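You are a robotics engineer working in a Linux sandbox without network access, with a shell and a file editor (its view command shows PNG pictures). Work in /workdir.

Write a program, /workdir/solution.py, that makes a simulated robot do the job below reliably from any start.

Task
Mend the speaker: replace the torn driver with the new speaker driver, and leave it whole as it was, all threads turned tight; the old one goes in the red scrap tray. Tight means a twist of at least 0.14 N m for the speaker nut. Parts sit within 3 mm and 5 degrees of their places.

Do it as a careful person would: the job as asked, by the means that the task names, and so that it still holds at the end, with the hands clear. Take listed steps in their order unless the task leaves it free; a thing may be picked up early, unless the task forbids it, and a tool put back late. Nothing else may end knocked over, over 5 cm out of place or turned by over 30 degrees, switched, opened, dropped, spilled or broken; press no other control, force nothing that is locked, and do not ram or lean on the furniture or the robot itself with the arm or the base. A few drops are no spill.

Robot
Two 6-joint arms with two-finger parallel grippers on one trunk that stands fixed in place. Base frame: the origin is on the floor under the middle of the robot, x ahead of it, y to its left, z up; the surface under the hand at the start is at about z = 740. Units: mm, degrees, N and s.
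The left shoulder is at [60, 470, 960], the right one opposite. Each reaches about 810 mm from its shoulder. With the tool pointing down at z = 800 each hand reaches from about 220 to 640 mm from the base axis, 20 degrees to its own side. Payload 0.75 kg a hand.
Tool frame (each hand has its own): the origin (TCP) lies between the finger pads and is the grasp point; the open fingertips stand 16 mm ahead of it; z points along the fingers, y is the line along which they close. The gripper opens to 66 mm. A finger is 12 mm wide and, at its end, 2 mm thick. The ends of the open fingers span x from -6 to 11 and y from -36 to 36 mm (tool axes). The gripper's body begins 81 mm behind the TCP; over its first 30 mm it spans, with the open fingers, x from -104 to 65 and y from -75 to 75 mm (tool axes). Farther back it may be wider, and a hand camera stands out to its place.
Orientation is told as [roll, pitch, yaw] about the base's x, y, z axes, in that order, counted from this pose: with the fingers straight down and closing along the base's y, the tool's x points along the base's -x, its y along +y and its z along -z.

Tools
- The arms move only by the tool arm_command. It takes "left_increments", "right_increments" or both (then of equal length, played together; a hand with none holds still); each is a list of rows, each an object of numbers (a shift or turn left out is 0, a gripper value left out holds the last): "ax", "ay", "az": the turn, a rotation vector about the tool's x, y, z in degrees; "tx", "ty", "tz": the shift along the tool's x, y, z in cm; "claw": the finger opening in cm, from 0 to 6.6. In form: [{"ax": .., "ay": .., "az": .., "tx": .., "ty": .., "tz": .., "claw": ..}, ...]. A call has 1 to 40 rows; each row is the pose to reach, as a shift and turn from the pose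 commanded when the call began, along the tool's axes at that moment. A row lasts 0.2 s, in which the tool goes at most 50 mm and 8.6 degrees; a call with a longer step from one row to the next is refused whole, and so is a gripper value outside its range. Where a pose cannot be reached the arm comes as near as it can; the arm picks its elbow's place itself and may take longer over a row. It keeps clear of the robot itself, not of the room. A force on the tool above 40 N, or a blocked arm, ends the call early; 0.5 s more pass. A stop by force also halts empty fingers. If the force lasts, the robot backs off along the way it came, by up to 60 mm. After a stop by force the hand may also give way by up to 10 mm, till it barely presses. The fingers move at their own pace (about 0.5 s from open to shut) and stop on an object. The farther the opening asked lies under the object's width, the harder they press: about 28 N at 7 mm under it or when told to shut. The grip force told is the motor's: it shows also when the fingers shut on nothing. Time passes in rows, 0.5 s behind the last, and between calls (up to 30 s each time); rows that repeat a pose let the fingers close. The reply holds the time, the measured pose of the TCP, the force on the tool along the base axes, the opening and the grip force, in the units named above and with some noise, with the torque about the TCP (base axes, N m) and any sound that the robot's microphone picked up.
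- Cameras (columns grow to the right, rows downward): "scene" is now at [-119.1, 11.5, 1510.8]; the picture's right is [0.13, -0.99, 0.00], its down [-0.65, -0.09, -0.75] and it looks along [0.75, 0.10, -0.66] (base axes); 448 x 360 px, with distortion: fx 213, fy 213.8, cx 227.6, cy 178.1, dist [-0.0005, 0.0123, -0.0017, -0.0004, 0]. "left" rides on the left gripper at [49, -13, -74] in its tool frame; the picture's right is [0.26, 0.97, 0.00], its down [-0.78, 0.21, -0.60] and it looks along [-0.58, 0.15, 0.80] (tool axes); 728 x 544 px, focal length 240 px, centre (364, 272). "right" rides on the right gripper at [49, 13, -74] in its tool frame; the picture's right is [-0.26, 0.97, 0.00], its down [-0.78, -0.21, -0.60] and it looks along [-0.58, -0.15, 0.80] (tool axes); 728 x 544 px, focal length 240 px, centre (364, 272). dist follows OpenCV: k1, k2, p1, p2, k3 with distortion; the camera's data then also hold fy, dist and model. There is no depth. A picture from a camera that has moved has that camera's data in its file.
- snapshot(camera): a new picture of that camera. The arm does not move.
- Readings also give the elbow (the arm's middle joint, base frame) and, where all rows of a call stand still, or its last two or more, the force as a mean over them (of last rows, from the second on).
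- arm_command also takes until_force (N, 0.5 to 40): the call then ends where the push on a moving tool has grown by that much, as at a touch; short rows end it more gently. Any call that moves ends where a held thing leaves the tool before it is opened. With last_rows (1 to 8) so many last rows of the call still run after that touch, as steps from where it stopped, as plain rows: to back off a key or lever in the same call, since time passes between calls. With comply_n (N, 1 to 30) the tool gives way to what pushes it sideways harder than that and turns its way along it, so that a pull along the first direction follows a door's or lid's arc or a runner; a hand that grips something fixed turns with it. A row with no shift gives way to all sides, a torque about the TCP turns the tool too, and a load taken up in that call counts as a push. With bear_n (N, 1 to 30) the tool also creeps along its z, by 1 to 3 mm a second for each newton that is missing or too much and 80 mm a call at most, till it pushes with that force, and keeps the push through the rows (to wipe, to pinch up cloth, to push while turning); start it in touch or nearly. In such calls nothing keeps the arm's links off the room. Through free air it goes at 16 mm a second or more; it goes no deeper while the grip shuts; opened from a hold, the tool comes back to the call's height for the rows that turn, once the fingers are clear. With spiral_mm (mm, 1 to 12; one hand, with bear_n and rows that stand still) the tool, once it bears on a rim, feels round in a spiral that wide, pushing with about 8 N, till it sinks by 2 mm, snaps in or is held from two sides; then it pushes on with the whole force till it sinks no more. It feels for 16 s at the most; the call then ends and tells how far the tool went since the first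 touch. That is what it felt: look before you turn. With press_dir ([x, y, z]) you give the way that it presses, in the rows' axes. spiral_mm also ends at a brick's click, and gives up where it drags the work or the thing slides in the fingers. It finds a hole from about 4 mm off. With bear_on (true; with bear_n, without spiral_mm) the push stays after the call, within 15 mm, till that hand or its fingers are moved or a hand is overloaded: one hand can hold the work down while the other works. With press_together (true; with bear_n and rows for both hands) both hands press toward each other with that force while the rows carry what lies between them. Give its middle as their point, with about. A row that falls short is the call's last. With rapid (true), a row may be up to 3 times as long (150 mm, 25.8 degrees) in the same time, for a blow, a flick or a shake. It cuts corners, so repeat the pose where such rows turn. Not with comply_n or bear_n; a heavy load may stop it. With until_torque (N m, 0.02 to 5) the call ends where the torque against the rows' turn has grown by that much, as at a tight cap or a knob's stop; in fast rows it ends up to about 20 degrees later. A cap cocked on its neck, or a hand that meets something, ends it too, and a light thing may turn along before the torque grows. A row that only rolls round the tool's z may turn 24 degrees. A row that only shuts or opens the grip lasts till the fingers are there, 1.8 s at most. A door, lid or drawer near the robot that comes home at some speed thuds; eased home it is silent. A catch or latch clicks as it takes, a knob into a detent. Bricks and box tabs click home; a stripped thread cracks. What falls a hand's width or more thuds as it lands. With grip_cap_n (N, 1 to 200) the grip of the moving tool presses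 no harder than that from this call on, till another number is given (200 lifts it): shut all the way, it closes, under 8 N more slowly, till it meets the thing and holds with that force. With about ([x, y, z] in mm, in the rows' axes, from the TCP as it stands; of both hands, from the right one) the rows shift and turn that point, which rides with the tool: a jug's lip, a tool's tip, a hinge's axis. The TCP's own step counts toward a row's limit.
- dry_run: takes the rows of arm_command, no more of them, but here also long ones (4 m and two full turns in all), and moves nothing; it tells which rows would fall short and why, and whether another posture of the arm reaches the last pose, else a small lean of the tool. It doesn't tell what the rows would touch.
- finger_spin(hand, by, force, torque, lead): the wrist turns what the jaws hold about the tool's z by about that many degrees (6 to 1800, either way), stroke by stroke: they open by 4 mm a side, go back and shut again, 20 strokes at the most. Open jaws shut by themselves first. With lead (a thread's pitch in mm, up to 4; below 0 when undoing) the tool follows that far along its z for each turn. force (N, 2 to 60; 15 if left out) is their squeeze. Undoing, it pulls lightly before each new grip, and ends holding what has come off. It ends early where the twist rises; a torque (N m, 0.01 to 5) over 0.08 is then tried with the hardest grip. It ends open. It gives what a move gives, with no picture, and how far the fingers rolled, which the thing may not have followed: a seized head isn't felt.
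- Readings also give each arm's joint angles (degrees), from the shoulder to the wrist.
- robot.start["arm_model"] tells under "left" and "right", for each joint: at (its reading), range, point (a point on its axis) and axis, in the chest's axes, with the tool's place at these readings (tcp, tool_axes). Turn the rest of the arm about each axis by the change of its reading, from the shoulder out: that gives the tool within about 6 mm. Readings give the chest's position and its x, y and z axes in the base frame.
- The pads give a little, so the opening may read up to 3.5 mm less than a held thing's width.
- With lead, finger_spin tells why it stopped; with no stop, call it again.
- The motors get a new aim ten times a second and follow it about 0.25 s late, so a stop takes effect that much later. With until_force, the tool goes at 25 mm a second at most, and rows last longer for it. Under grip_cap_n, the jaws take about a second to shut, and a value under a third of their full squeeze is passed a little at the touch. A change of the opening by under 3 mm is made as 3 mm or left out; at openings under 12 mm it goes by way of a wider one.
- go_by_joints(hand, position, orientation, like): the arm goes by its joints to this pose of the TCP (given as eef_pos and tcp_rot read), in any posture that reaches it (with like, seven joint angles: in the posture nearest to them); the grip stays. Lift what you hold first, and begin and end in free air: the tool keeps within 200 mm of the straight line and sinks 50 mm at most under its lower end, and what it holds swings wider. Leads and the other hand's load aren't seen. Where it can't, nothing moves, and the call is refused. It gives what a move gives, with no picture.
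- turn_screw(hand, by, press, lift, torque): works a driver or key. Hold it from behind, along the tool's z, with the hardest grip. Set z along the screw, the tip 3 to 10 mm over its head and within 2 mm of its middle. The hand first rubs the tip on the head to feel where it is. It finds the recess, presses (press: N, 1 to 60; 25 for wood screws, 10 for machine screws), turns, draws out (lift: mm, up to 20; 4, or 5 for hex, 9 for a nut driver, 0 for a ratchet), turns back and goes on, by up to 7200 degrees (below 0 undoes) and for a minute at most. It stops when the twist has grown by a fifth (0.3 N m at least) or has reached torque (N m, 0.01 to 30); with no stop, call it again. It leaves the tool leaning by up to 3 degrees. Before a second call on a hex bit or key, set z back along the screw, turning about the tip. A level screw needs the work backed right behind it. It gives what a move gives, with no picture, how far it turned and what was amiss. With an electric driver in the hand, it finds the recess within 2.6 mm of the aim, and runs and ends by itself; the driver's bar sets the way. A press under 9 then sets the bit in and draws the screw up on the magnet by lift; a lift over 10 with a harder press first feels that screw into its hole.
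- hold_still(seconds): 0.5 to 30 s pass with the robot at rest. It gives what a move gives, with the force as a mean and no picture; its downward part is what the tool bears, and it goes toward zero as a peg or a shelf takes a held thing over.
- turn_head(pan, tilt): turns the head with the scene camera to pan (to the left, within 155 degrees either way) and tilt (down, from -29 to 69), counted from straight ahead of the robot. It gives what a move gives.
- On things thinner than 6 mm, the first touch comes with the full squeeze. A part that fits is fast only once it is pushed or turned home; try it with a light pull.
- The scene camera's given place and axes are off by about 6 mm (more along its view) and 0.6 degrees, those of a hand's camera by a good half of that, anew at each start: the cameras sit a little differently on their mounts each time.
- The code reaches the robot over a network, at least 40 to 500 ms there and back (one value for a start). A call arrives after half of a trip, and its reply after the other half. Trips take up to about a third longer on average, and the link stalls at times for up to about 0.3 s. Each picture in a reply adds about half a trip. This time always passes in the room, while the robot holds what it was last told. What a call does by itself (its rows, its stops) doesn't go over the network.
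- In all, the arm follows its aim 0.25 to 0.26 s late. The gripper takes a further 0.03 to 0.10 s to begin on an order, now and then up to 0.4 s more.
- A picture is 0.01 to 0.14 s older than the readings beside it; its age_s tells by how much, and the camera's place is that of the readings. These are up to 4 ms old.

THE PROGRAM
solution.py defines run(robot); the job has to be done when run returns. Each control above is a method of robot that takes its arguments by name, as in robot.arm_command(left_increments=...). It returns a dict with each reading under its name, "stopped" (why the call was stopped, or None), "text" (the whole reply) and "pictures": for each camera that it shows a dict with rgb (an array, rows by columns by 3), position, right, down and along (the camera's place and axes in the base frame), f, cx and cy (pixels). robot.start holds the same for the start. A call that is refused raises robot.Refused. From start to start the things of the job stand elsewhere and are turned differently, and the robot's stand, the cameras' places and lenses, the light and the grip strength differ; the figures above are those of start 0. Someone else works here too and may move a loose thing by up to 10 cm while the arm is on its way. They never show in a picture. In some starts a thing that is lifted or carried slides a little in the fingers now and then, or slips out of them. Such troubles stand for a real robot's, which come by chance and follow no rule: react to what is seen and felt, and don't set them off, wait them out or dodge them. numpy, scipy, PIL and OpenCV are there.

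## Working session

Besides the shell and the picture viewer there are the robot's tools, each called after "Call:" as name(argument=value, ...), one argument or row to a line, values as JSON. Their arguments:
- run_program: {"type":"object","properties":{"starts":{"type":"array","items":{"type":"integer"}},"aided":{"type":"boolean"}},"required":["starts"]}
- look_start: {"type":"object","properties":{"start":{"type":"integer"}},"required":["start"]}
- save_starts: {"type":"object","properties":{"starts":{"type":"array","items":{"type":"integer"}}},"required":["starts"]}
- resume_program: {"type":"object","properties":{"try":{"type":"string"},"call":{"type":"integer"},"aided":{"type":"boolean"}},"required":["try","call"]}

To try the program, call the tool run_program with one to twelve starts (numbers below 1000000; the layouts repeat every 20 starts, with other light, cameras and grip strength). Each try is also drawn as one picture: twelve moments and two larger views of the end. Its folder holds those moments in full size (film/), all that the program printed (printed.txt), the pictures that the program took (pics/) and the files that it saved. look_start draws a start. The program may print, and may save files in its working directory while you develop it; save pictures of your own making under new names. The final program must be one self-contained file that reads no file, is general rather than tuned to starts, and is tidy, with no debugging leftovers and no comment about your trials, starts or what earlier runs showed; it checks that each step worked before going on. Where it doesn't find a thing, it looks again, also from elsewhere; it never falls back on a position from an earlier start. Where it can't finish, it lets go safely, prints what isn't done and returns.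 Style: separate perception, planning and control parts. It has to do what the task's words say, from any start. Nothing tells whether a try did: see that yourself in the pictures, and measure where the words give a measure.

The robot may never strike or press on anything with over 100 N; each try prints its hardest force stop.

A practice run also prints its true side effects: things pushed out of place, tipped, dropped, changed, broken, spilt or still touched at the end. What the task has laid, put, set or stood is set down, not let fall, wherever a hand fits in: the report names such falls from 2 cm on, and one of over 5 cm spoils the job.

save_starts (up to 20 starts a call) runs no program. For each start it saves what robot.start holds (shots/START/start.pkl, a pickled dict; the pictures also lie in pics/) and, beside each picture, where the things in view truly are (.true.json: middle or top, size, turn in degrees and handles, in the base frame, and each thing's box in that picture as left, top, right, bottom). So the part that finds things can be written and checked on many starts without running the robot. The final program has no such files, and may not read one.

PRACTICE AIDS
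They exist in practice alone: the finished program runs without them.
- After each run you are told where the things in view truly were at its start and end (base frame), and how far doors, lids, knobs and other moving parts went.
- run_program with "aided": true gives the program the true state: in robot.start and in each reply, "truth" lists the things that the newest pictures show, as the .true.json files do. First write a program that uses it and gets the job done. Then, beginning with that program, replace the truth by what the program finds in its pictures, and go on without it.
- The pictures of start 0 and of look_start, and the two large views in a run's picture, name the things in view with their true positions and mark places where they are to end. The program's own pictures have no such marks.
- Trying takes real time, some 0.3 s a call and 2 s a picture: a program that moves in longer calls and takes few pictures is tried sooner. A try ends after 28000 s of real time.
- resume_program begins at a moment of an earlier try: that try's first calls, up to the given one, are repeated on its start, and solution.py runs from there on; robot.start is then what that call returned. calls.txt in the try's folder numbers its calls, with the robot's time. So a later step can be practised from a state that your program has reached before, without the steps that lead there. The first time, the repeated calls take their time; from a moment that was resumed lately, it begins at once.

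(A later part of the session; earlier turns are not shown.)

```bash
cd /workdir && head -c 29000 src/48_repair.py
```

```text
# =============================================================================
# Control: the steps of the repair
# =============================================================================

STROKE = (-135.0, 135.0)        # the last joint's angles between which a nut is turned; rising undoes it
SNUG, TIGHT = 0.09, 0.18        # twists, in N m, at which a nut has met the plate and is safely tight
SHORT = 0.5                     # how far over the plate brisk turning ends
FEELING = 5.0                   # the push with which a part feels for its seat
NUDGES = [(0, 0), (2, 0), (-2, 0), (0, 2), (0, -2)]


class Repair(Mechanic):
    """Each step brings the speaker one stage on, checks that, and may be called again after a trouble."""

    def __init__(self, robot):
        super().__init__(robot)
        self.home = self.work = None
        self.on_bench = False       # is the speaker to stay at the work place?
        self.drags = []             # the twists read while the nuts turned freely
        self.fast = False           # has the grille snapped in again?

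    def take_stock(self):
        kit = self.kit
        wanted = ((kit.speaker, BOARD), (kit.spare, BOARD), (kit.tray, TABLE))
        for hand in self.hands:
            self.park(hand)
        view = self.sight.overview()
        for thing, level in wanted:
            self.sight.spot(view, thing, level)
        for thing, level in wanted[:2]:
            self.locate(thing, level)
        self.bench = Bench(view, kit)
        self.work = self.bench.work_place()

    def make_room(self):
        """Moves the new driver if it lies where the speaker is to be opened, or too far from there."""
        spare, blocked = self.kit.spare, work_footprints(self.kit, self.work)
        if spare.pose is None or touches(spare, blocked) or not can_take(self.kit, self.left, spare, spare.pose):
            plan = plan_handing(self.bench, self.hands, spare, self.left, (spare.pose or self.work).p[:2], blocked)
            if plan:
                self.shift(plan[0], spare, plan[1])
        if spare.pose is None or touches(spare, blocked):
            raise Trouble("the new driver is in the way")

    def carry_speaker(self, target):
        speaker = self.kit.speaker
        hand = next((hand for hand in self.hands if can_put(self.kit, hand, speaker, target)), None)
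        if hand is None:
            raise Trouble("the speaker is out of reach")
        self.shift(hand, speaker, target)
        hand.move(hand.pose.raised(50))
        self.check(hand, speaker)

    def bring_speaker(self):
        speaker = self.kit.speaker
        if speaker.pose:
            self.survey.face(speaker, self.work.yaw)
            self.home = self.home or speaker.pose
            self.make_room()
        self.carry_speaker(self.work)
        self.on_bench = True

    def keep_speaker(self):
        """Brings the speaker back to the work place if it has strayed from there."""
        speaker = self.kit.speaker
        if speaker.pose is None and not any(hand.held is speaker for hand in self.hands):
            self.locate(speaker)
        if self.on_bench and (speaker.pose is None or np.abs(self.work.step_to(speaker.pose)).max() > 45):
            if speaker.pose:
                self.lay_down(work_footprints(self.kit, self.work))
            self.work = self.bench.work_place(self.kit.standing(speaker))
            self.carry_speaker(self.work)

    def return_speaker(self):
        self.on_bench = False
        self.carry_speaker(self.home)

    def set_aside(self, part, offset):
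        """Puts a part that has come off on a free place, near one given in the speaker's frame."""
        if part.perch or any(hand.held is part for hand in self.hands):
            self.hand_on(part, self.left, self.kit.speaker.pose.apply([*offset, 0])[:2])

    def remove_grille(self):
        if self.kit.grille.seated:
            self.pull_grille()
        self.set_aside(self.kit.grille, (0, -110))

    def pull_grille(self):
        """The right hand holds the speaker down by its end, while the left pulls harder and harder."""
        kit, left, right = self.kit, self.left, self.right
        holding, pulling = tool_pose((-48, 0, 29), 0, 55), grip_pose(kit.grille, 0, -22)
        before = holding @ Pose((0, 0, -80))
        self.hover(left, kit.grille, pulling)
        self.cross(right, kit.speaker.pose @ tool_pose((-165, 0, 135), 0, 45), OPEN)
        self.check(right, kit.speaker)
        right.move(kit.speaker.pose @ before)
        self.sight.look(right, kit.speaker, 0)
        right.settle(kit.speaker.pose @ before)
        try:
            right.reach(kit.speaker.pose @ holding, pace=10.0)
            right.grip(0)
            right.bear(-8.0)
            if abs(right.opening - kit.speaker.width) > 4:
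                raise Trouble("the fingers did not get the speaker")
            self.close_on(left, kit.grille, pulling)
            start = left.pose
            for pull in np.arange(5.0, 34.0, 2.0):
                if -right.lift < min(pull + 2, 24) and right.force[2] < 28:
                    right.bear(max(right.lift - 6, -25))
                left.bear(pull, 2)
                if "pop" in left.text or left.pose.p[2] > start.p[2] + 9:
                    break
            else:
                self.let_go(left, kit.grille)
                raise Trouble("the grille did not come off")
            kit.set_seated(kit.grille, False)
            left.lift = kit.grille.weight
            left.glide(start.raised(52), 8.0)
        finally:
            right.bear(0.0)
            right.grip(OPEN)
            right.reach(kit.speaker.pose @ before, kit.speaker.pose @ before.shifted((-40, 0, 40)), pace=15.0)
            self.survey.loosen(kit.speaker, 3.0)
        self.park(right)

    def nut_centre(self, nut):
        """Where the pads belong on the nut that is between them."""
        return np.r_[self.left.pads[:2], (self.kit.where(nut) @ grip_pose(nut)).p[2]]

    def check_pinch(self, nut):
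        hand = self.left
        if not -3 < hand.opening - nut.width < 3 or abs(hand.pads[2] - self.nut_centre(nut)[2]) > 5:
            self.leave_nut(nut)
            raise Trouble("the fingers did not hold the nut")

    def regrip(self, nut, angle):
        """Takes a new grip on a nut, with the last joint at this angle.

        A grip across the last one brings the nut to the middle of the pads.
        """
        hand, centre = self.left, self.nut_centre(nut)
        hand.lift = 0.0
        hand.send([hand.over(centre, hand.q[5])] * 2, nut.width + 24)
        for _ in range(3):
            hand.spin(centre, angle, 17)
            hand.learn_rest(0.5)
            note("   XERR", (hand.pose.local(centre) - [PAD, 0, 0]).round(1))  # DBG
            if (np.abs(hand.pose.local(centre) - [PAD, 0, 0]) < [1.8, 4.0, 2.5]).all():
                break
        hand.grip(0)
        self.check_pinch(nut)

    def screw(self, nut, by, pace=None, rest=0, **options):
        """Turns the gripped nut out (or in) by this many degrees, briskly or at a pace; False if it grew stiff."""
        hand, start, centre = self.left, self.left.q[5], self.nut_centre(nut)
        hand.lift = -3.0 if pace else -2.0 * (by < 0)
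        free = hand.roll(centre, start + by, pace, rest, **options) if pace else hand.spin(centre, start + by, **options)
        nut.proud = float(np.clip(nut.proud + PITCH * (hand.q[5] - start) / 360, -0.5, THREAD))
        note("   proud", round(nut.proud, 2), "twist", round(hand.twist, 2))  # DBG
        self.check_pinch(nut)
        return free

    def pinch_nut(self, nut):
        """Lowers the fingers round a nut on its stud and grips it twice, crosswise."""
        hand = self.left
        self.hover(hand, nut, grip_pose(nut))
        hand.glide(self.kit.where(nut) @ grip_pose(nut), 4.0, 8)
        hand.grip(0)
        self.check_pinch(nut)
        self.regrip(nut, hand.q[5] - 90)

    def follow_nut(self, nut):
        """The speaker has gone along with the gripped nut, and may have turned round it."""
        speaker, centre = self.kit.speaker, self.nut_centre(nut)
        speaker.pose = speaker.pose.shifted((centre - self.kit.where(nut).p) * [1, 1, 0])
        self.survey.swing(speaker, centre, 8.0)
        self.survey.loosen(speaker, 2.0)

    def leave_nut(self, nut):
        self.follow_nut(nut)
        self.let_go(self.left, nut)

    def comes_up(self):
        """Tries with a light pull whether the gripped nut is free; if not, the hand eases off again."""
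        hand, start = self.left, self.left.pose
        for lift in (4.0, 6.5):
            hand.glide(start, lift=lift)
            rise, pull = hand.pose.p[2] - start.p[2], -hand.force[2]
            note("PULL", round(rise, 1), hand.force)  # DBG
            if rise > max(2.2, 1.7 * pull - 1.2):
                return True
            if pull > 2.6:
                break
        hand.glide(start, calming=6, lift=0.0)
        return False

    def take_nut(self, nut):
        self.follow_nut(nut)
        self.left.held, self.left.hold = nut, grip_pose(nut).inverse()
        self.take_up(self.left, 12.0)

    def undo_nut(self, nut):
        stroke = STROKE[1] - STROKE[0]
        self.pinch_nut(nut)
        self.screw(nut, 90, 6.0)
        for _ in range(16):
            last = nut.proud + PITCH * stroke / 360 > THREAD + 0.2
            self.regrip(nut, STROKE[0])
            self.screw(nut, stroke)
            if last and self.comes_up():
                return self.take_nut(nut)
        self.leave_nut(nut)
        raise Trouble("a nut did not come free")

    def look_along(self, x):
        """Looks along the speaker with the left hand, from over this place on it."""
        self.travel(self.left, self.kit.speaker.pose @ tool_pose((x, 0, 150)))
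        self.check(self.left, self.kit.speaker)

    def remove_nut(self, nut):
        if nut.seated:
            self.undo_nut(nut)
        if self.left.held:
            self.look_along(nut.seat.p[0] / 2 - 55)
        self.set_aside(nut, (135, 30))

    def remove_plate(self):
        plate = self.kit.plate
        if plate.seated:
            self.pick(Carry(self.left, plate, grip_pose(plate), None))
        self.set_aside(plate, (200, -60))

    def find_torn(self):
        kit, hand = self.kit, self.left
        for x, rise in ((-20, 130), (0, 110), (-40, 150), (20, 120)):
            self.travel(hand, kit.speaker.pose @ tool_pose((x, 0, rise)), OPEN)
            view = self.sight.view(hand)
            well = self.sight.observe(hand, view, kit.speaker) and self.sight.torn_well(hand, view)
            if well:
                return kit.set_well(well)
        raise Trouble("the torn driver was not found")

    def scrap_torn(self):
        kit, hand = self.kit, self.right
        if not hand.held:
            self.locate(kit.tray, TABLE)
        self.fetch(hand, kit.torn, kit.tray.pose.raised(TRAY_FLOOR))
        self.survey.loosen(kit.tray, 2.0)
        self.travel(hand, kit.tray.pose.raised(TRAY_FLOOR + 90) @ hand.hold.inverse())
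        self.check(hand, kit.tray)
        self.put(hand, kit.tray.pose.raised(TRAY_FLOOR))
        hand.move(hand.within_reach(hand.pose.raised(45)), opening=OPEN)
        self.check(hand, kit.torn)
        if np.linalg.norm((kit.torn.pose.p - kit.tray.pose.p)[:2]) > 25:
            raise Trouble("the torn driver does not lie in the tray")

    def align(self, part, rise):
        """Looks at the speaker and the held part together; returns the tool's pose with the part seated."""
        kit, hand = self.kit, self.left

        def goal():
            return kit.speaker.pose @ part.seat.raised(part.proud) @ hand.hold.inverse()

        self.survey.loosen(kit.speaker, 1.0)
        for aside in (0, 0) if part.round else (70, -50):
            spot = goal().raised(rise).shifted(kit.speaker.pose.R[:, 1] * aside)
            if np.linalg.norm(spot.p - hand.pose.p) < 125 and hand.pose.p[2] > spot.p[2] - 6:
                hand.move(spot)
            else:
                self.travel(hand, spot)
            if aside <= 0:
                hand.glide(spot, 8.0)
            view = self.sight.view(hand)
            self.sight.inspect(hand, view)
            if not self.sight.observe(hand, view, kit.speaker):
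                self.locate(kit.speaker)
                raise Trouble("the speaker was not where it had been")
        return goal()

    def feel_in(self, part, goal, ledge):
        """Presses the held part on a ledge over its seat, here and round about, till it sinks past it."""
        hand = self.left
        for nudge in NUDGES:
            hand.lift = part.weight
            hand.glide(goal.shifted(self.kit.speaker.pose.R @ [*nudge, ledge + 1]), 2.5, 6, part.weight - FEELING)
            note("STAGE", ledge, nudge, goal.step_to(hand.pose).round(1), hand.force, truth_now(self, part))  # DBG
            if hand.pose.p[2] < goal.p[2] + ledge - min(3.0, 0.55 * ledge):
                return True
        return False

    def insert(self, part, ledges):
        """Lowers the held part onto its seat; ledges are the heights over it at which it may catch."""
        hand = self.left
        clear = max(ledges[0], STUD_TOP - part.seat.p[2] - part.proud) + 8
        for _ in range(3):
            goal = self.align(part, clear)
            hand.move(goal.raised(clear))
            hand.settle(goal.raised(ledges[0] + 6))
            if all(self.feel_in(part, goal, ledge) for ledge in ledges):
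                return hand.glide(goal, 2.5, 6)
            hand.lift = part.weight
            hand.glide(goal.raised(clear), 4.0, 8)
        raise Trouble(f"the {part.name} did not go onto its seat")

    def fit(self, part, ledges):
        """Takes a part from the board and lowers it into its place in the speaker."""
        self.fetch(self.left, part, self.kit.speaker.pose @ part.seat.raised(part.proud), True)
        self.insert(part, ledges)

    def leave(self, part):
        self.kit.set_seated(part, True)
        self.survey.loosen(self.kit.speaker, 1.5)
        self.let_go(self.left, part)

    def confirm(self, part):
        """Looks whether a part sits in its place in the speaker."""
        kit, hand, seat = self.kit, self.left, self.kit.where(part)
        for rise, back in ((30, 0), (55, -25)):
            self.travel(hand, seat @ grip_pose(part).shifted((back, 0, rise)), OPEN)
            view = self.sight.view(hand)
            pose = self.sight.observe(hand, view, kit.speaker) and self.sight.lodged(hand, view, part)
            if pose:
                kit.lodge(part, pose)
                break
        else:
            self.search(part, seat)
        if not part.seated:
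            raise Trouble(f"the {part.name} does not sit in its place")

    def fit_spare(self):
        spare = self.kit.spare
        if not spare.seated:
            self.fit(spare, (DECK - DRIVER_SEAT, 6))
            self.leave(spare)
        self.confirm(spare)

    def fit_plate(self):
        plate = self.kit.plate
        if not plate.seated:
            self.fit(plate, (STUD_TOP - PLATE_SEAT, 6))
            self.leave(plate)
        self.confirm(plate)

    def start_nut(self, nut):
        """Sets a nut on its stud and turns it in till it holds."""
        hand = self.left
        nut.proud = THREAD
        self.fit(nut, (STUD_TOP - NUT_SEAT - THREAD,))
        start = hand.q[5]
        hand.lift = -2.0
        hand.spin(hand.pads, STROKE[0])
        if self.comes_up():
            raise Trouble("a nut did not catch its thread")
        self.kit.set_seated(nut, True)
        nut.proud -= PITCH * (start - STROKE[0]) / 360
        hand.held = None

    def run_down(self, nut):
        """Turns a nut in briskly, till it stands just short of the plate."""
        self.pinch_nut(nut) if nut.seated else self.start_nut(nut)
        for _ in range(14):
            if nut.proud < SHORT + 0.05:
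                break
            self.regrip(nut, STROKE[1])
            if self.screw(nut, max(STROKE[0] - STROKE[1], (SHORT - nut.proud) * 360 / PITCH), until_torque=SNUG + 0.03):
                self.drags.append(self.left.twist)
            elif nut.proud < SHORT + 1:
                break

    def place_nut(self, nut):
        """The plate would tip under one nut alone, so the first one is left just short of it."""
        self.run_down(nut)
        self.leave_nut(nut)

    def wring(self, nut):
        """Turns the gripped nut on in small steps, reading the twist after each; returns the greatest."""
        drag, twists, peak, stiff = np.clip(np.median(self.drags or [0.08]), 0.04, 0.14), [], 0.0, 0
        while peak < TIGHT and stiff < 11 and self.left.q[5] > STROKE[0] - 20:
            self.screw(nut, -5.0, 3.0, 4)
            twists.append(self.left.twist - drag)
            peak = max(peak, sum(twists[-3:]) / 3)
            stiff += peak > SNUG
            if len(twists) > 7 and peak < SNUG / 2:
                break
        note("WRING", round(drag, 3), np.round(twists, 2), round(peak, 3))  # DBG
        return peak

    def tighten_nut(self, nut):
        self.run_down(nut)
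        wanted = TIGHT
        for _ in range(9):
            self.regrip(nut, STROKE[1])
            if not self.screw(nut, -190, 6.0, until_torque=SNUG):
                peak = self.wring(nut)
                if peak >= wanted:
                    return self.leave_nut(nut)
                wanted = max(wanted - 0.015 * (peak > SNUG), 0.15)
        if self.comes_up():
            self.take_nut(nut)
        else:
            self.leave_nut(nut)
        raise Trouble("a nut did not grow tight")

    def press_home(self):
        """Pushes harder and harder, till the grille snaps in; tells whether it did."""
        hand, start = self.left, self.left.pose
        for push in np.arange(6.0, 36.0, 2.0):
            hand.bear(-push, 2)
            snapped = "snap" in hand.text
            if snapped or hand.force[2] > 34.5 or hand.pose.p[2] < start.p[2] - 9:
                break
        hand.bear(0.0)
        return snapped

    def fit_grille(self):
        grille, hand = self.kit.grille, self.left
        if not grille.seated:
            self.fit(grille, (STUD_TOP - SEAM, NUT_SEAT - SEAM, PLATE_SEAT - SEAM))
            self.fast = "snap" in hand.text or self.press_home()
            self.leave(grille)
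        self.confirm(grille)
        if not self.fast:
            top = self.kit.where(grille) @ tool_pose(UP * (GRILLE_HEIGHT + FINGERTIP))
            hand.move(top.raised(12), opening=20.0)
            hand.glide(top, 2.5, 6, -FEELING)
            self.fast = "snap" in hand.text or self.press_home()
            hand.reach(top.raised(25))
        if not self.fast:
            raise Trouble("the grille did not snap in")

    def stand_back(self):
        for hand in self.hands:
            self.park(hand)

    def recover(self, trouble):
        """Makes the hands and the notes on the things fit for another go at a step."""
        self.free_hands()
        if isinstance(trouble, Slipped):
            self.search(trouble.thing, trouble.place)
        self.keep_speaker()

    def give_up(self):
        """Sets down what the hands hold and draws them back, as far as that can be done."""
        for action in (self.free_hands, self.lay_down, self.stand_back):
            try:
                action()
            except Exception as trouble:
                print(f"While letting go, {trouble}.")


def steps(repair):
    first, second = repair.kit.nuts
    return [("finding the speaker and the new driver", repair.take_stock),
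            ("bringing the speaker within reach of both hands", repair.bring_speaker),
            ("taking the grille off", repair.remove_grille),
            ("taking the first nut off", lambda: repair.remove_nut(first)),
            ("taking the second nut off", lambda: repair.remove_nut(second)),
            ("taking the clamp plate off", repair.remove_plate),
            ("finding the torn driver", repair.find_torn),
            ("putting the torn driver in the scrap tray", repair.scrap_torn),
            ("fitting the new driver", repair.fit_spare),
            ("fitting the clamp plate", repair.fit_plate),
            ("screwing the first nut on", lambda: repair.place_nut(first)),
            ("screwing the second nut on and tight", lambda: repair.tighten_nut(second)),
            ("screwing the first nut tight", lambda: repair.tighten_nut(first)),
            ("pressing the grille on", repair.fit_grille),
            ("putting the speaker back", repair.return_speaker),
            ("drawing the hands back", repair.stand_back)]


def attempt(repair, step, tries=6):
    """Does a step, again after each trouble; returns the last trouble if it never worked."""
    trouble = None
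    for _ in range(tries):
        try:
            if trouble:
                repair.recover(trouble)
            step()
            return None
        except Exception as caught:     # whatever went wrong, the hands must still let go safely
            trouble = caught
            note("TROUBLE", caught, "" if isinstance(caught, Trouble) else traceback.format_exc())  # DBG
    return trouble


def run(robot):
    robot = Counted(robot)  # DBG
    repair = Repair(robot)
    first, repair = restore(robot, repair)  # DBG
    todo = steps(repair)
    for index, (name, step) in enumerate(todo):
        if not checkpoint(index, first, name, repair):  # DBG
            continue  # DBG
        trouble = attempt(repair, step)
        if trouble:
            repair.give_up()
            print(f"Stopped, as {trouble}. Not done: " + "; ".join(name for name, _ in todo[index:]) + ".")
            return
    print("The speaker is mended and the torn driver lies in the scrap tray.")
```

```bash
cd /workdir && cat src/20_camera.py src/22_parts.py src/23_kit.py src/24_fit.py
```

```text
# =============================================================================
# Perception: cameras
# =============================================================================

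MIRROR = np.array([1.0, -1.0, 1.0])

# Edges of the +y finger in the tool's frame, y counted from half the opening:
# the two ends, a point in the material beside the edge, and the number of samples.
FINGER_EDGES = [
    ((-3.24, 0.64, 9.11), (-21.98, 5.81, -43.19), (3.4, 1.7, -2.9), 16),
    ((6.03, 0.02, 15.89), (0.87, -0.05, 15.76), (3.4, 1.7, -2.9), 4),
    ((8.57, 2.65, 16.30), (18.02, 21.73, -29.45), (3.4, 1.7, -2.9), 16),
    ((14.51, 7.67, -55.75), (1.51, 7.38, -55.85), (1.3, 6.9, -61.9), 6),
    ((9.95, 6.36, -40.62), (7.48, 4.26, -25.70), (21.7, 19.6, -39.0), 8),
    ((15.13, 7.25, -48.15), (10.06, 6.58, -42.74), (21.7, 19.6, -39.0), 4),
    ((-18.02, 7.67, -65.13), (-18.11, 7.61, -59.15), (1.3, 6.9, -61.9), 4),
]
FINGER_PARTS = [
    [(-1, 0, 16), (8.5, 0, 16), (-1, 2.6, 16), (8.5, 2.6, 16), (-23, 6, -45), (15, 6, -45),
     (19, 23, -31), (-23, 27, -45)],
    [(19, 20, -29), (29, 30, -42), (29, 30, -56), (22, 8, -48), (22, 8, -70), (-23, 6, -43),
     (-23, 6, -80), (-23, 60, -80), (27, 60, -70), (27, 60, -45)],
]


def sample(image, pixels):
    pixels = np.asarray(pixels, np.float32)
    return cv2.remap(image, pixels[..., 0], pixels[..., 1], cv2.INTER_LINEAR, borderMode=cv2.BORDER_REPLICATE)


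def peaks(profiles, places):
    """Where each row of profiles is highest, between its samples, and how high."""
    best = np.clip(profiles.argmax(axis=1), 1, len(places) - 2)
    before, top, after = (profiles[np.arange(len(best)), best + k] for k in (-1, 0, 1))
    part = np.clip(0.5 * (before - after) / np.minimum(before - 2 * top + after, -1e-9), -1, 1)
    return places[best] + part * (places[1] - places[0]), top


class Lens:
    """A pinhole camera; its frame has x to the right, y down and z along the view."""

    def __init__(self, picture):
        self.f, self.centre = float(picture["f"]), np.array([picture["cx"], picture["cy"]], float)
        self.size = np.array(picture["rgb"].shape[1::-1])

    def project(self, camera, points):
        seen = camera.local(points)
        return seen[..., :2] / np.maximum(seen[..., 2:], 1.0) * self.f + self.centre

    def rays(self, camera, pixels):
        flat = (np.asarray(pixels, float) - self.centre) / self.f
        return np.concatenate([flat, np.ones_like(flat[..., :1])], axis=-1) @ camera.R.T

    def on_level(self, camera, pixels, height):
        rays = self.rays(camera, pixels)
        return camera.p + rays * (height - camera.p[2]) / np.minimum(rays[..., 2:], -1e-3)

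    def inside(self, pixels, margin=4):
        return ((pixels > margin) & (pixels < self.size - 1 - margin)).all(axis=-1)


def told_pose(picture):
    """The camera's pose as the robot tells it with a picture."""
    u, _, v = np.linalg.svd(np.c_[picture["right"], picture["down"], picture["along"]])
    return Pose(picture["position"], u @ v)


def nominal_mount(side):
    """A hand camera's place in the tool's frame, as designed."""
    sign = -1 if side == "left" else 1
    along = unit([-0.577, -0.153 * sign, 0.8025])
    down = unit(np.cross(along, [-0.256 * sign, 0.9666, 0]))
    return Pose([48.7, 12.9 * sign, -73.8], np.c_[np.cross(down, along), down, along])


def finger_samples(opening):
    """Points on both fingers' edges, the edges' directions and points in the material."""
    rows = [np.r_[np.add(a, share * np.subtract(b, a)), unit(np.subtract(b, a)), solid]
            for a, b, solid, count in FINGER_EDGES for share in np.linspace(0, 1, count)]
    rows = np.array(rows).reshape(-1, 3, 3) + np.array([[0, 1, 0], [0, 0, 0], [0, 1, 0]]) * opening / 2
    return np.vstack([rows, rows * MIRROR]).transpose(1, 0, 2)


def finger_solids(opening):
    return [Solid((np.array(part) + [0, opening / 2, 0]) * flip, 1.0)
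            for part in FINGER_PARTS for flip in (1, MIRROR)]


def fit_mount(side, picture, opening):
    """Finds a hand camera's true place from the fingers in its picture; also the share of edges found."""
    lens, nominal = Lens(picture), nominal_mount(side)
    image = cv2.GaussianBlur(picture["rgb"].max(axis=2).astype(np.float32), (0, 0), 0.7)
    points, directions, solid = finger_samples(opening)
    spread = np.array([5, 5, 5, 0.5, 0.5, 0.5])
    change = np.zeros(6)
    for reach in (40, 25, 14, 8, 4):
        mount = nominal.moved(change)
        pixels = lens.project(mount, points)
        normals = unit(lens.project(mount, points + 0.01 * directions) - pixels)[:, ::-1] * [-1, 1]
        normals *= np.sign(((pixels - lens.project(mount, solid)) * normals).sum(axis=1))[:, None]
        places = np.arange(-reach - 2, reach + 2.01, 0.5)
        profiles = sample(image, pixels[:, None] + places[:, None] * normals[:, None])
        shifts, steps = peaks((profiles[:, 4:] - profiles[:, :-4]) * (profiles[:, :-4] < 110), places[2:-2])
        found = (steps > 14) & lens.inside(pixels)
        targets = pixels + shifts[:, None] * normals

        def misses(x):
            gaps = ((lens.project(nominal.moved(x), points) - targets) * normals).sum(axis=1)
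            return np.r_[gaps[found], 0.5 * x / spread]

        change = least_squares(misses, change, loss="cauchy", f_scale=max(reach / 4, 0.5)).x
    return nominal.moved(change), float((np.abs(misses(change)[:-6]) < 1.0).sum() / len(points))


# =============================================================================
# Perception: what the parts look like
# =============================================================================

TABLE, BOARD = 740.0, 750.0
TRAY_FLOOR = 4.0
SEAM = 46.0              # heights over the speaker's foot: where the grille meets the body,
DECK = 51.0              # the deck with the wells,
PLATE_SEAT = 61.0        # the underside of the clamp plate,
NUT_SEAT = 70.0          # its top,
STUD_TOP = 79.0          # and the tips of the studs
GRILLE_HEIGHT, PLATE_HEIGHT, DRIVER_HEIGHT, NUT_HEIGHT = 42.0, 9.0, 26.0, 12.0
DRIVER_SEAT = PLATE_SEAT - DRIVER_HEIGHT
WELL_X, STUD_X = 27.0, 70.0
THREAD, PITCH = 5.0, 0.8  # how far a nut rises till it is free, and with each turn

SOLID, DARK, TEAL, BRIGHT, BRASS, BROWN, RED = range(7)


class Outline:
    """Points on a part's edges, in its own frame (origin under its middle, x along it).

    Each edge parts a high from a low region of one colour layer; high and low lead from the
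    edge into them, at most by depth. An edge counts only where its wall faces the camera.
    """

    FIELDS = ("points", "tangents", "high", "low", "wall", "depth", "layer")

    def __init__(self, *fields):
        for name, values in zip(self.FIELDS, fields):
            setattr(self, name, values)

    def __add__(self, other):
        return Outline(*(np.concatenate([getattr(self, n), getattr(other, n)]) for n in self.FIELDS))

    def __getitem__(self, chosen):
        return Outline(*(getattr(self, n)[chosen] for n in self.FIELDS))

    def __len__(self):
        return len(self.points)

    def at(self, x, z):
        moved = self[:]
        moved.points = self.points + [x, 0, z]
        return moved

    def faces(self, eye):
        """Which edges show from these eye positions, given in the part's frame."""
        towards = unit(np.asarray(eye)[..., None, :] - self.points)
        from_above = (towards[..., 2] > 0.12) | (self.high[:, 2] != 0)
        return from_above & (((towards * self.wall).sum(axis=-1) > 0.06) | ~self.wall.any(axis=1))


def edge(kind, layer, z, radius, half_x=None, half_y=None, depth=8.0):
    """A level edge round a circle or a rounded rectangle.

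    Kinds: "face" bounds a top, "hole" an opening in it, "far" a top where it stands out against
    the background, "foot" and "brim" the lower and upper end of a wall's colour.
    """
    straight = np.array([(half_x or radius) - radius, (half_y or radius) - radius])
    per_corner = int(np.clip(radius / 1.3, 3, 9))
    points, normals = [], []
    for quarter, corner in enumerate(([1, 1], [-1, 1], [-1, -1], [1, -1])):
        for angle in np.radians(90 * (quarter + (np.arange(per_corner) + 0.5) / per_corner)):
            normals.append([np.cos(angle), np.sin(angle)])
            points.append(straight * corner + radius * np.array(normals[-1]))
    for axis, spacing in ((0, 3.0), (1, 7.0)):
        length = straight[1 - axis]
        for sign in (1, -1):
            for along in np.linspace(-length, length, int(2 * length / spacing)):
                normals.append(np.roll([sign, 0], axis))
                points.append(np.roll([sign * (straight[axis] + radius), along], axis))
    count = len(points)
    out, up = np.c_[normals, np.zeros(count)], np.tile(UP, (count, 1))
    high, low, wall = {"face": (-out, out, 0 * out), "hole": (out, -out, 0 * out), "far": (-out, out, -out),
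                       "foot": (up, out, out), "brim": (-up, up, out)}[kind]
    return Outline(np.c_[points, np.full(count, z)], np.cross(UP, out), high, low, wall,
                   np.full(count, depth), np.full(count, layer))


def ends(outline):
    return outline[np.abs(outline.tangents[:, 1]) > 0.5]


def sides(outline):
    return outline[np.abs(outline.tangents[:, 1]) <= 0.5]


CASE = (6.0, 90.0, 27.8)
GRILLE = edge("far", DARK, GRILLE_HEIGHT - 1, *CASE, depth=20) + edge("foot", DARK, 0, *CASE, depth=20)
PLATE_TOP = (sides(edge("face", BRIGHT, PLATE_HEIGHT, 5.8, 83.0, 23.0))
             + ends(edge("far", BRIGHT, PLATE_HEIGHT, 5.8, 83.0, 23.0))
             + edge("hole", BRIGHT, PLATE_HEIGHT, 15.8, depth=5).at(WELL_X, 0)
             + edge("hole", BRIGHT, PLATE_HEIGHT, 15.8, depth=5).at(-WELL_X, 0))
PLATE = PLATE_TOP + edge("far", SOLID, PLATE_HEIGHT, 5.8, 83.0, 23.0) + edge("foot", SOLID, 0, 5.8, 83.0, 23.0)
NUT = edge("far", BRASS, NUT_HEIGHT - 0.5, 11.0, depth=6) + edge("foot", BRASS, 0.8, 11.0, depth=6)
CONE = edge("hole", BRIGHT, DRIVER_HEIGHT - 0.8, 16.2, depth=2) + edge("face", BRIGHT, DRIVER_HEIGHT - 1.9, 5.1, depth=4)
DRIVER = CONE + edge("far", SOLID, DRIVER_HEIGHT - 0.6, 20.0, depth=10)
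TORN_TOP = edge("hole", BROWN, DRIVER_HEIGHT - 0.8, 16.2, depth=2) + edge("far", BROWN, DRIVER_HEIGHT - 0.4, 20.0, depth=2)
TORN = TORN_TOP + edge("foot", BROWN, 16.3, 20.0, depth=2)
TRAY = edge("far", RED, 20.0, 8.0, 45.0, 50.0, depth=20) + edge("foot", RED, 0, 8.0, 45.0, 50.0, depth=15)

FOOT = edge("foot", TEAL, 0, *CASE, depth=20)
CLOSED = FOOT + edge("brim", TEAL, SEAM, *CASE, depth=20) + edge("far", DARK, SEAM + GRILLE_HEIGHT - 1, *CASE, depth=20)
NEAR_END = ends(edge("brim", TEAL, SEAM, 4.0, 87.3, 25.0, depth=6))
PLATED = FOOT + NEAR_END + PLATE_TOP.at(0, PLATE_SEAT)
BARE = (FOOT + NEAR_END + sides(edge("far", DARK, SEAM, 6.0, 89.5, 27.3, depth=20))
        + ends(edge("far", DARK, DECK - 0.7, 4.0, 87.3, 25.0, depth=20)))
WELL = edge("face", TEAL, DECK - 0.5, 14.2, depth=6)


class Thing:
    """A thing of the job: its looks, its size, how it is gripped and where it is."""

    def __init__(self, name, outline, size, tip_z=0.0, weight=0.0, seat=None):
        self.name, self.outline, self.weight = name, outline, weight
        self.tip_z = tip_z                          # how far over its foot the fingertips hold it
        self.half, self.height = np.array(size[:2]) / 2, size[2]
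        self.width, self.round = size[1], size[0] == size[1]
        self.solid = (Solid.drum(self.half[0], 0, self.height, 1.0) if self.round
                      else Solid.box(*self.half, 0, self.height, 1.0))
        self.pose = None                            # where it stands; None while it is unseen, held or seated
        self.seat = seat and Pose(seat)             # its place in the speaker's frame
        self.seated = seat is not None
        self.proud = 0.0                            # how far over that place it stands
        self.perch = None                           # its pose in the speaker's frame while it lies loose on it


class Kit:
    """The things of the job, and which of them sit in the speaker."""

    def __init__(self):
        self.speaker = Thing("speaker", CLOSED, (180, 56, SEAM + GRILLE_HEIGHT), 33.0, 7.5)
        self.grille = Thing("grille", GRILLE, (180, 56, GRILLE_HEIGHT), 10.0, 1.0, (0, 0, SEAM))
        self.plate = Thing("clamp plate", PLATE, (166, 46, PLATE_HEIGHT), 1.5, 0.5, (0, 0, PLATE_SEAT))
        self.nuts = [Thing("nut", NUT, (22, 22, NUT_HEIGHT), 2.0, 0.2, (x, 0, NUT_SEAT)) for x in (-STUD_X, STUD_X)]
        self.torn = Thing("torn driver", TORN, (40, 40, DRIVER_HEIGHT), 18.5, 0.5)
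        self.spare = Thing("new driver", DRIVER, (40, 40, DRIVER_HEIGHT), 18.5, 0.5)
        self.tray = Thing("scrap tray", TRAY, (90, 100, 20.0))
        self.things = [self.speaker, self.grille, self.plate, *self.nuts, self.torn, self.spare, self.tray]

    def where(self, thing):
        inside = thing.seat.raised(thing.proud) if thing.seated else thing.perch
        return self.speaker.pose @ inside if inside else thing.pose

    def standing(self, *but):
        return [thing for thing in self.things if thing.pose is not None and thing not in but]

    def screens(self, *but):
        """The solids that may hide something, with their poses."""
        return [(thing.solid, self.where(thing)) for thing in self.things
                if thing not in but and (thing.pose or thing.perch and self.speaker.pose)]

    def likes(self, part):
        """The solids, with their poses, of what sits in the speaker and could be taken for this part."""
        if part is self.spare and part.seat:
            return [(Solid.drum(24.0, 0, DRIVER_HEIGHT + 2), self.speaker.pose @ Pose(part.seat.p * [-1, 1, 1]))]
        return [(Solid.drum(15.0, 0, NUT_HEIGHT + 3), self.where(nut)) for nut in self.nuts if nut.seated and part in self.nuts]

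    def set_well(self, x):
        """Notes which well holds the torn driver."""
        self.torn.seat = self.spare.seat = Pose((x, 0, DRIVER_SEAT))
        self.set_seated(self.torn, True)

    def set_seated(self, thing, seated):
        """Notes that a part has gone into the speaker or come out, which changes the speaker's looks."""
        thing.seated, thing.pose, thing.perch = seated, None, None
        self.speaker.outline = CLOSED if self.grille.seated else PLATED if self.plate.seated else BARE
        if self.speaker.outline is BARE and self.torn.seat:
            x = self.torn.seat.p[0]
            well = (TORN_TOP.at(x, DRIVER_SEAT) if self.torn.seated
                    else CONE.at(x, DRIVER_SEAT) if self.spare.seated else WELL.at(x, 0))
            self.speaker.outline = BARE + CONE.at(-x, DRIVER_SEAT) + well

    def lodge(self, part, pose):
        """Notes where a part has come to lie, in the speaker's frame: in its seat, or loose."""
        error, nut = pose.p - part.seat.p, part in self.nuts
        self.set_seated(part, np.linalg.norm(error[:2]) < 3 and error[2] < 3 + nut * (THREAD - 1) and pose.tilt < 6.5)
        part.proud = float(np.clip(error[2], 0, nut * THREAD))
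        part.perch = None if part.seated else pose


# =============================================================================
# Perception: finding a part in a picture
# =============================================================================

BOARD_COLOUR = np.array([120.0, 155.0, 134.0])


def ramp(values, low, high):
    return np.clip((values - low) / (high - low), 0, 1)


def board_colour(rgb):
    """The green board's colour in this picture, or None if too little of it shows."""
    pixels = rgb[::4, ::4].reshape(-1, 3) + 1.0
    u, v = np.log(pixels[:, 1] / pixels[:, 0]), np.log(pixels[:, 2] / pixels[:, 1])
    green = pixels[(u - v > 0.2) & (u > 0.08) & (u < 0.7) & (v < 0.08) & (pixels[:, 1] > 45)]
    if len(green) < 120:
        return None
    return np.median(green / green[:, 1:2], axis=0) * np.percentile(green[:, 1], 65)


def colour_layers(rgb, board):
    """How much each pixel looks like each of the parts' materials."""
    level = np.log(rgb * (BOARD_COLOUR / board).astype(np.float32) + 4)
    u, v = level[..., 1] - level[..., 0], level[..., 2] - level[..., 1]
    lit = ramp(level.max(axis=2), 2.9, 3.4)
    solid = ramp(np.hypot(u - 0.25, v + 0.14), 0.08, 0.24)
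    return np.dstack([
        solid,
        solid * ramp(-level[..., 1], -5.1, -4.85),
        ramp(u, 0.3, 0.6) * ramp(v, -0.17, -0.05) * lit,
        1.6 * level.mean(axis=2),
        ramp(-v, 0.3, 0.8) * ramp(u, -0.7, -0.5) * lit,
        ramp(-u, 0.1, 0.4) * ramp(-v, 0.1, 0.35) * lit,
        ramp(-u, 0.4, 0.8) * ramp(v, -0.45, -0.25) * lit]).astype(np.float32)


class View:
    """One picture, with the camera's pose and the solids that ride with the camera, posed in its frame."""

    def __init__(self, picture, camera, board, screens=()):
        self.lens, self.camera, self.screens = Lens(picture), camera, list(screens)
        rgb = picture["rgb"]
        if "dist" in picture:
            given = np.array([[picture["f"], 0, picture["cx"]], [0, picture["fy"], picture["cy"]], [0, 0, 1]])
            wanted = np.array([[picture["f"], 0, picture["cx"]], [0, picture["f"], picture["cy"]], [0, 0, 1]])
            rgb = cv2.undistort(rgb, given, np.array(picture["dist"], float), None, wanted)
        self.rgb = cv2.GaussianBlur(rgb.astype(np.float32), (0, 0), 0.8)
        self.light = cv2.GaussianBlur(rgb.astype(np.float32) ** 2.2, (0, 0), 0.8)
        self.layers = colour_layers(self.rgb, board)

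    def project(self, points):
        return self.lens.project(self.camera, points)

    def shows(self, points, screens=()):
        """Which of these points lie in the picture with nothing before them."""
        seen = self.lens.inside(self.project(points)) & (self.camera.local(points)[:, 2] > 15)
        for solid, pose in [(solid, self.camera @ pose) for solid, pose in self.screens] + list(screens):
            seen &= ~solid.hides(pose, self.camera.p, points)
        return seen

    def layer_at(self, points, layer):
        """A colour layer's values at these points; NaN outside the picture."""
        pixels = self.project(points)
        index = np.clip(np.rint(pixels).astype(int), 0, self.lens.size - 1)
        return np.where(self.lens.inside(pixels, 0), self.layers[index[..., 1], index[..., 0], layer], np.nan)

    def clear(self, points):
        """A quick test for many points: does the sight to the table there pass the fingers?"""
        if not hasattr(self, "open_sight"):
            grid = np.dstack(np.meshgrid(*(np.arange(4, n + 8, 8) for n in self.lens.size)))
            far = 130 * self.lens.rays(Pose(), grid.reshape(-1, 2))
            hidden = [solid.hides(pose, np.zeros(3), far) for solid, pose in self.screens]
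            self.open_sight = ~np.any(hidden + [np.zeros(len(far), bool)], axis=0).reshape(grid.shape[:2])
        index = np.clip(self.project(points).astype(int), 0, self.lens.size - 1) // 8
        return self.open_sight[index[..., 1], index[..., 0]]


class Match:
    """An outline laid on a picture: its pose, how many edge points showed and which share of them fit.

    What the edges alone say about a step s from that pose: they cost s.weight.s - 2 pull.s.
    """

    def __init__(self, pose, count=0, share=0.0, weight=None, pull=None):
        self.pose, self.count, self.share, self.weight, self.pull = pose, count, share, weight, pull

    @property
    def merit(self):
        return self.share * self.count / (self.count + 6)


def rough_scores(view, outline, pose, steps, reach):
    """How well the outline suits the colours when the pose is moved by each of the steps."""
    axes = Rotation.from_rotvec(steps[:, 3:], degrees=True).as_matrix() @ pose.R
    origins = pose.p + steps[:, :3]
    high, low = (np.einsum("kij,nj->kni", axes, points, optimize=True) + origins[:, None] for points in (
        outline.points + outline.high * np.minimum(outline.depth, reach)[:, None],
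        outline.points + outline.low * reach))
    contrast = np.clip(view.layer_at(high, outline.layer) - view.layer_at(low, outline.layer), -1, 1)
    seen = outline.faces(np.einsum("kji,kj->ki", axes, view.camera.p - origins))
    seen &= np.isfinite(contrast) & view.clear(low)
    return np.where(seen, contrast, 0).sum(axis=1) / (seen.sum(axis=1) + 0.12 * len(outline))


def rough_poses(view, outline, pose, spread, keep=3):
    """The likeliest few poses within a covariance, by drawing many and breeding the best."""
    rng = np.random.default_rng(0)
    outline = outline[::max(1, len(outline) // 90)]
    values, vectors = np.linalg.eigh(spread)
    root = vectors * np.sqrt(np.maximum(values, 0))
    size = np.abs(outline.points).max()
    effect = np.linalg.norm(root * np.repeat([1, np.radians(size)], 3)[:, None], axis=0) + 1e-9
    pixel = np.linalg.norm(pose.p - view.camera.p) / view.lens.f
    reach = float(np.clip(effect.max(), 2.0, max(min(outline.depth.max(), 12.0), 2 * pixel)))
    draws = rng.normal(size=(int(np.clip(300 * effect.max() / reach, 300, 6000)), 6)) * 1.4
    draws[0] = 0
    while True:
        scores = rough_scores(view, outline, pose, draws @ root.T, reach) - 0.004 * (draws ** 2).sum(axis=1)
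        best = []
        for draw in draws[np.argsort(-scores)[:200]]:
            if all(np.abs((draw - other) * effect).max() > reach for other in best):
                best.append(draw)
        if reach <= max(2.0, 1.5 * pixel):
            return [pose.moved(root @ draw) for draw in best[:keep]]
        parents = np.repeat(best[:12], 70, axis=0)
        draws = np.vstack([best[:12], parents + rng.normal(size=parents.shape) * np.minimum(0.6 * reach / effect, 0.7)])
        reach *= 0.65


def edge_shifts(view, outline, pose, reach, screens):
    """Looks across each visible edge point: the points, their normals in the picture,
    how far off the edge lies along these and whether there is one."""
    outline = outline[outline.faces(pose.local(view.camera.p))]
    outline = outline[view.shows(pose.apply(outline.points), screens)]
    if len(outline) == 0:
        return np.zeros((0, 3)), np.zeros((0, 2)), np.zeros(0), np.zeros(0, bool)
    pixels, along, inward, outward = (view.project(pose.apply(outline.points + 0.1 * way))
                                      for way in (0, outline.tangents, outline.high, outline.low))
    along = unit(along - pixels)
    normals = along[:, ::-1] * [-1, 1]
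    normals *= np.sign(((outward - inward) * normals).sum(axis=1))[:, None]

    def across(image, places):
        spots = pixels[:, None] + places[..., None] * normals[:, None]
        return sum(sample(image, spots + k * along[:, None]) for k in (-1, 0, 1)) / 3

    places = np.arange(-reach - 2, reach + 2.01, 0.5)
    layers = np.concatenate([across(view.layers[..., k:k + 4].copy(), places) for k in (0, 4)], axis=2)
    profiles = layers[np.arange(len(outline)), :, outline.layer]
    falls = np.minimum(profiles[:, :-6] - profiles[:, 6:], 1.2) * (1 - 0.3 * (places[3:-3] / reach) ** 2)
    shifts, strength = peaks(falls, places[3:-3])
    near = np.arange(-2.5, 2.6, 0.5)
    colours = across(view.light, shifts[:, None] + near)
    extra, _ = peaks(np.linalg.norm(colours[:, 4:] - colours[:, :-4], axis=2), near[2:-2])
    return pose.apply(outline.points), normals, shifts + extra, strength > 0.16


def refine(view, outline, pose, prior, spread, screens):
    """Draws a pose onto the edges in the picture."""
    stiffness = np.linalg.inv(spread + 1e-4 * np.eye(6))
    for reach in (7, 5, 3, 2.5, 2.5):
        points, normals, shifts, found = edge_shifts(view, outline, pose, reach, screens)
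        if found.sum() < 6:
            return Match(pose)
        pixels = view.project(points)
        ways = list(np.eye(3)) + [np.radians(np.cross(axis, points - pose.p)) for axis in np.eye(3)]
        slopes = np.array([((view.project(points + 0.01 * way) - pixels) * normals).sum(axis=1) for way in ways]).T * 100
        trust = found * min(1.0, 40 / found.sum()) / 0.4 ** 2
        step = np.zeros(6)
        for scale in np.array([3.0, 1.5, 1.0, 1.0]) * reach / 5:
            weights = trust / (1 + ((slopes @ step - shifts) / scale) ** 2)
            weight, pull = slopes.T @ (slopes * weights[:, None]), slopes.T @ (weights * shifts)
            step = np.linalg.solve(weight + stiffness, pull - stiffness @ prior.step_to(pose))
        pose = pose.moved(step)
    fitting = found & (np.abs(slopes @ step - shifts) < 1.0)
    return Match(pose, len(points), float(fitting.mean()), weight, pull - weight @ step)


def find(view, outline, pose, spread, screens=()):
    """The best match of an outline near a pose. The spread is a covariance of steps, or six
    standard deviations; screens are the solids, with their poses, that may hide some of it."""
    spread = np.diag(np.square(spread)) if np.ndim(spread) == 1 else spread
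    matches = [refine(view, outline, start, pose, spread, screens)
               for start in [pose] + rough_poses(view, outline, pose, spread)]
    return max(matches, key=lambda match: match.merit)


def sweep(view, thing, centre, radius, screens, keep=5):
    """The likeliest few places for a thing that stands level with centre, within radius of it."""
    outline = thing.outline[::max(1, len(thing.outline) // 50)]
    reach = min(0.45 * thing.half[1], 13.0)
    line = np.arange(-radius, radius + 1, 1.2 * reach)
    shifts = np.array([(x, y, 0.0) for x in line for y in line if np.hypot(x, y) <= radius])
    shifts = shifts[view.shows(centre.p + shifts + UP * thing.height, screens)]
    yaws = [0.0] if thing.round else np.arange(-90.0, 90.0, 10.0)
    steps = np.array([np.r_[shift, 0, 0, yaw] for yaw in yaws for shift in shifts]).reshape(-1, 6)
    scores = np.concatenate([rough_scores(view, outline, centre, steps[k:k + 3000], reach)
                             for k in range(0, len(steps), 3000)] or [[]])
    best = []
    for step in steps[np.argsort(-scores)[:400]]:
        if all(np.linalg.norm(step[:2] - other[:2]) > 1.5 * thing.half[1] for other in best):
            best.append(step)
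    return [centre.moved(step) for step in best[:keep]]
```

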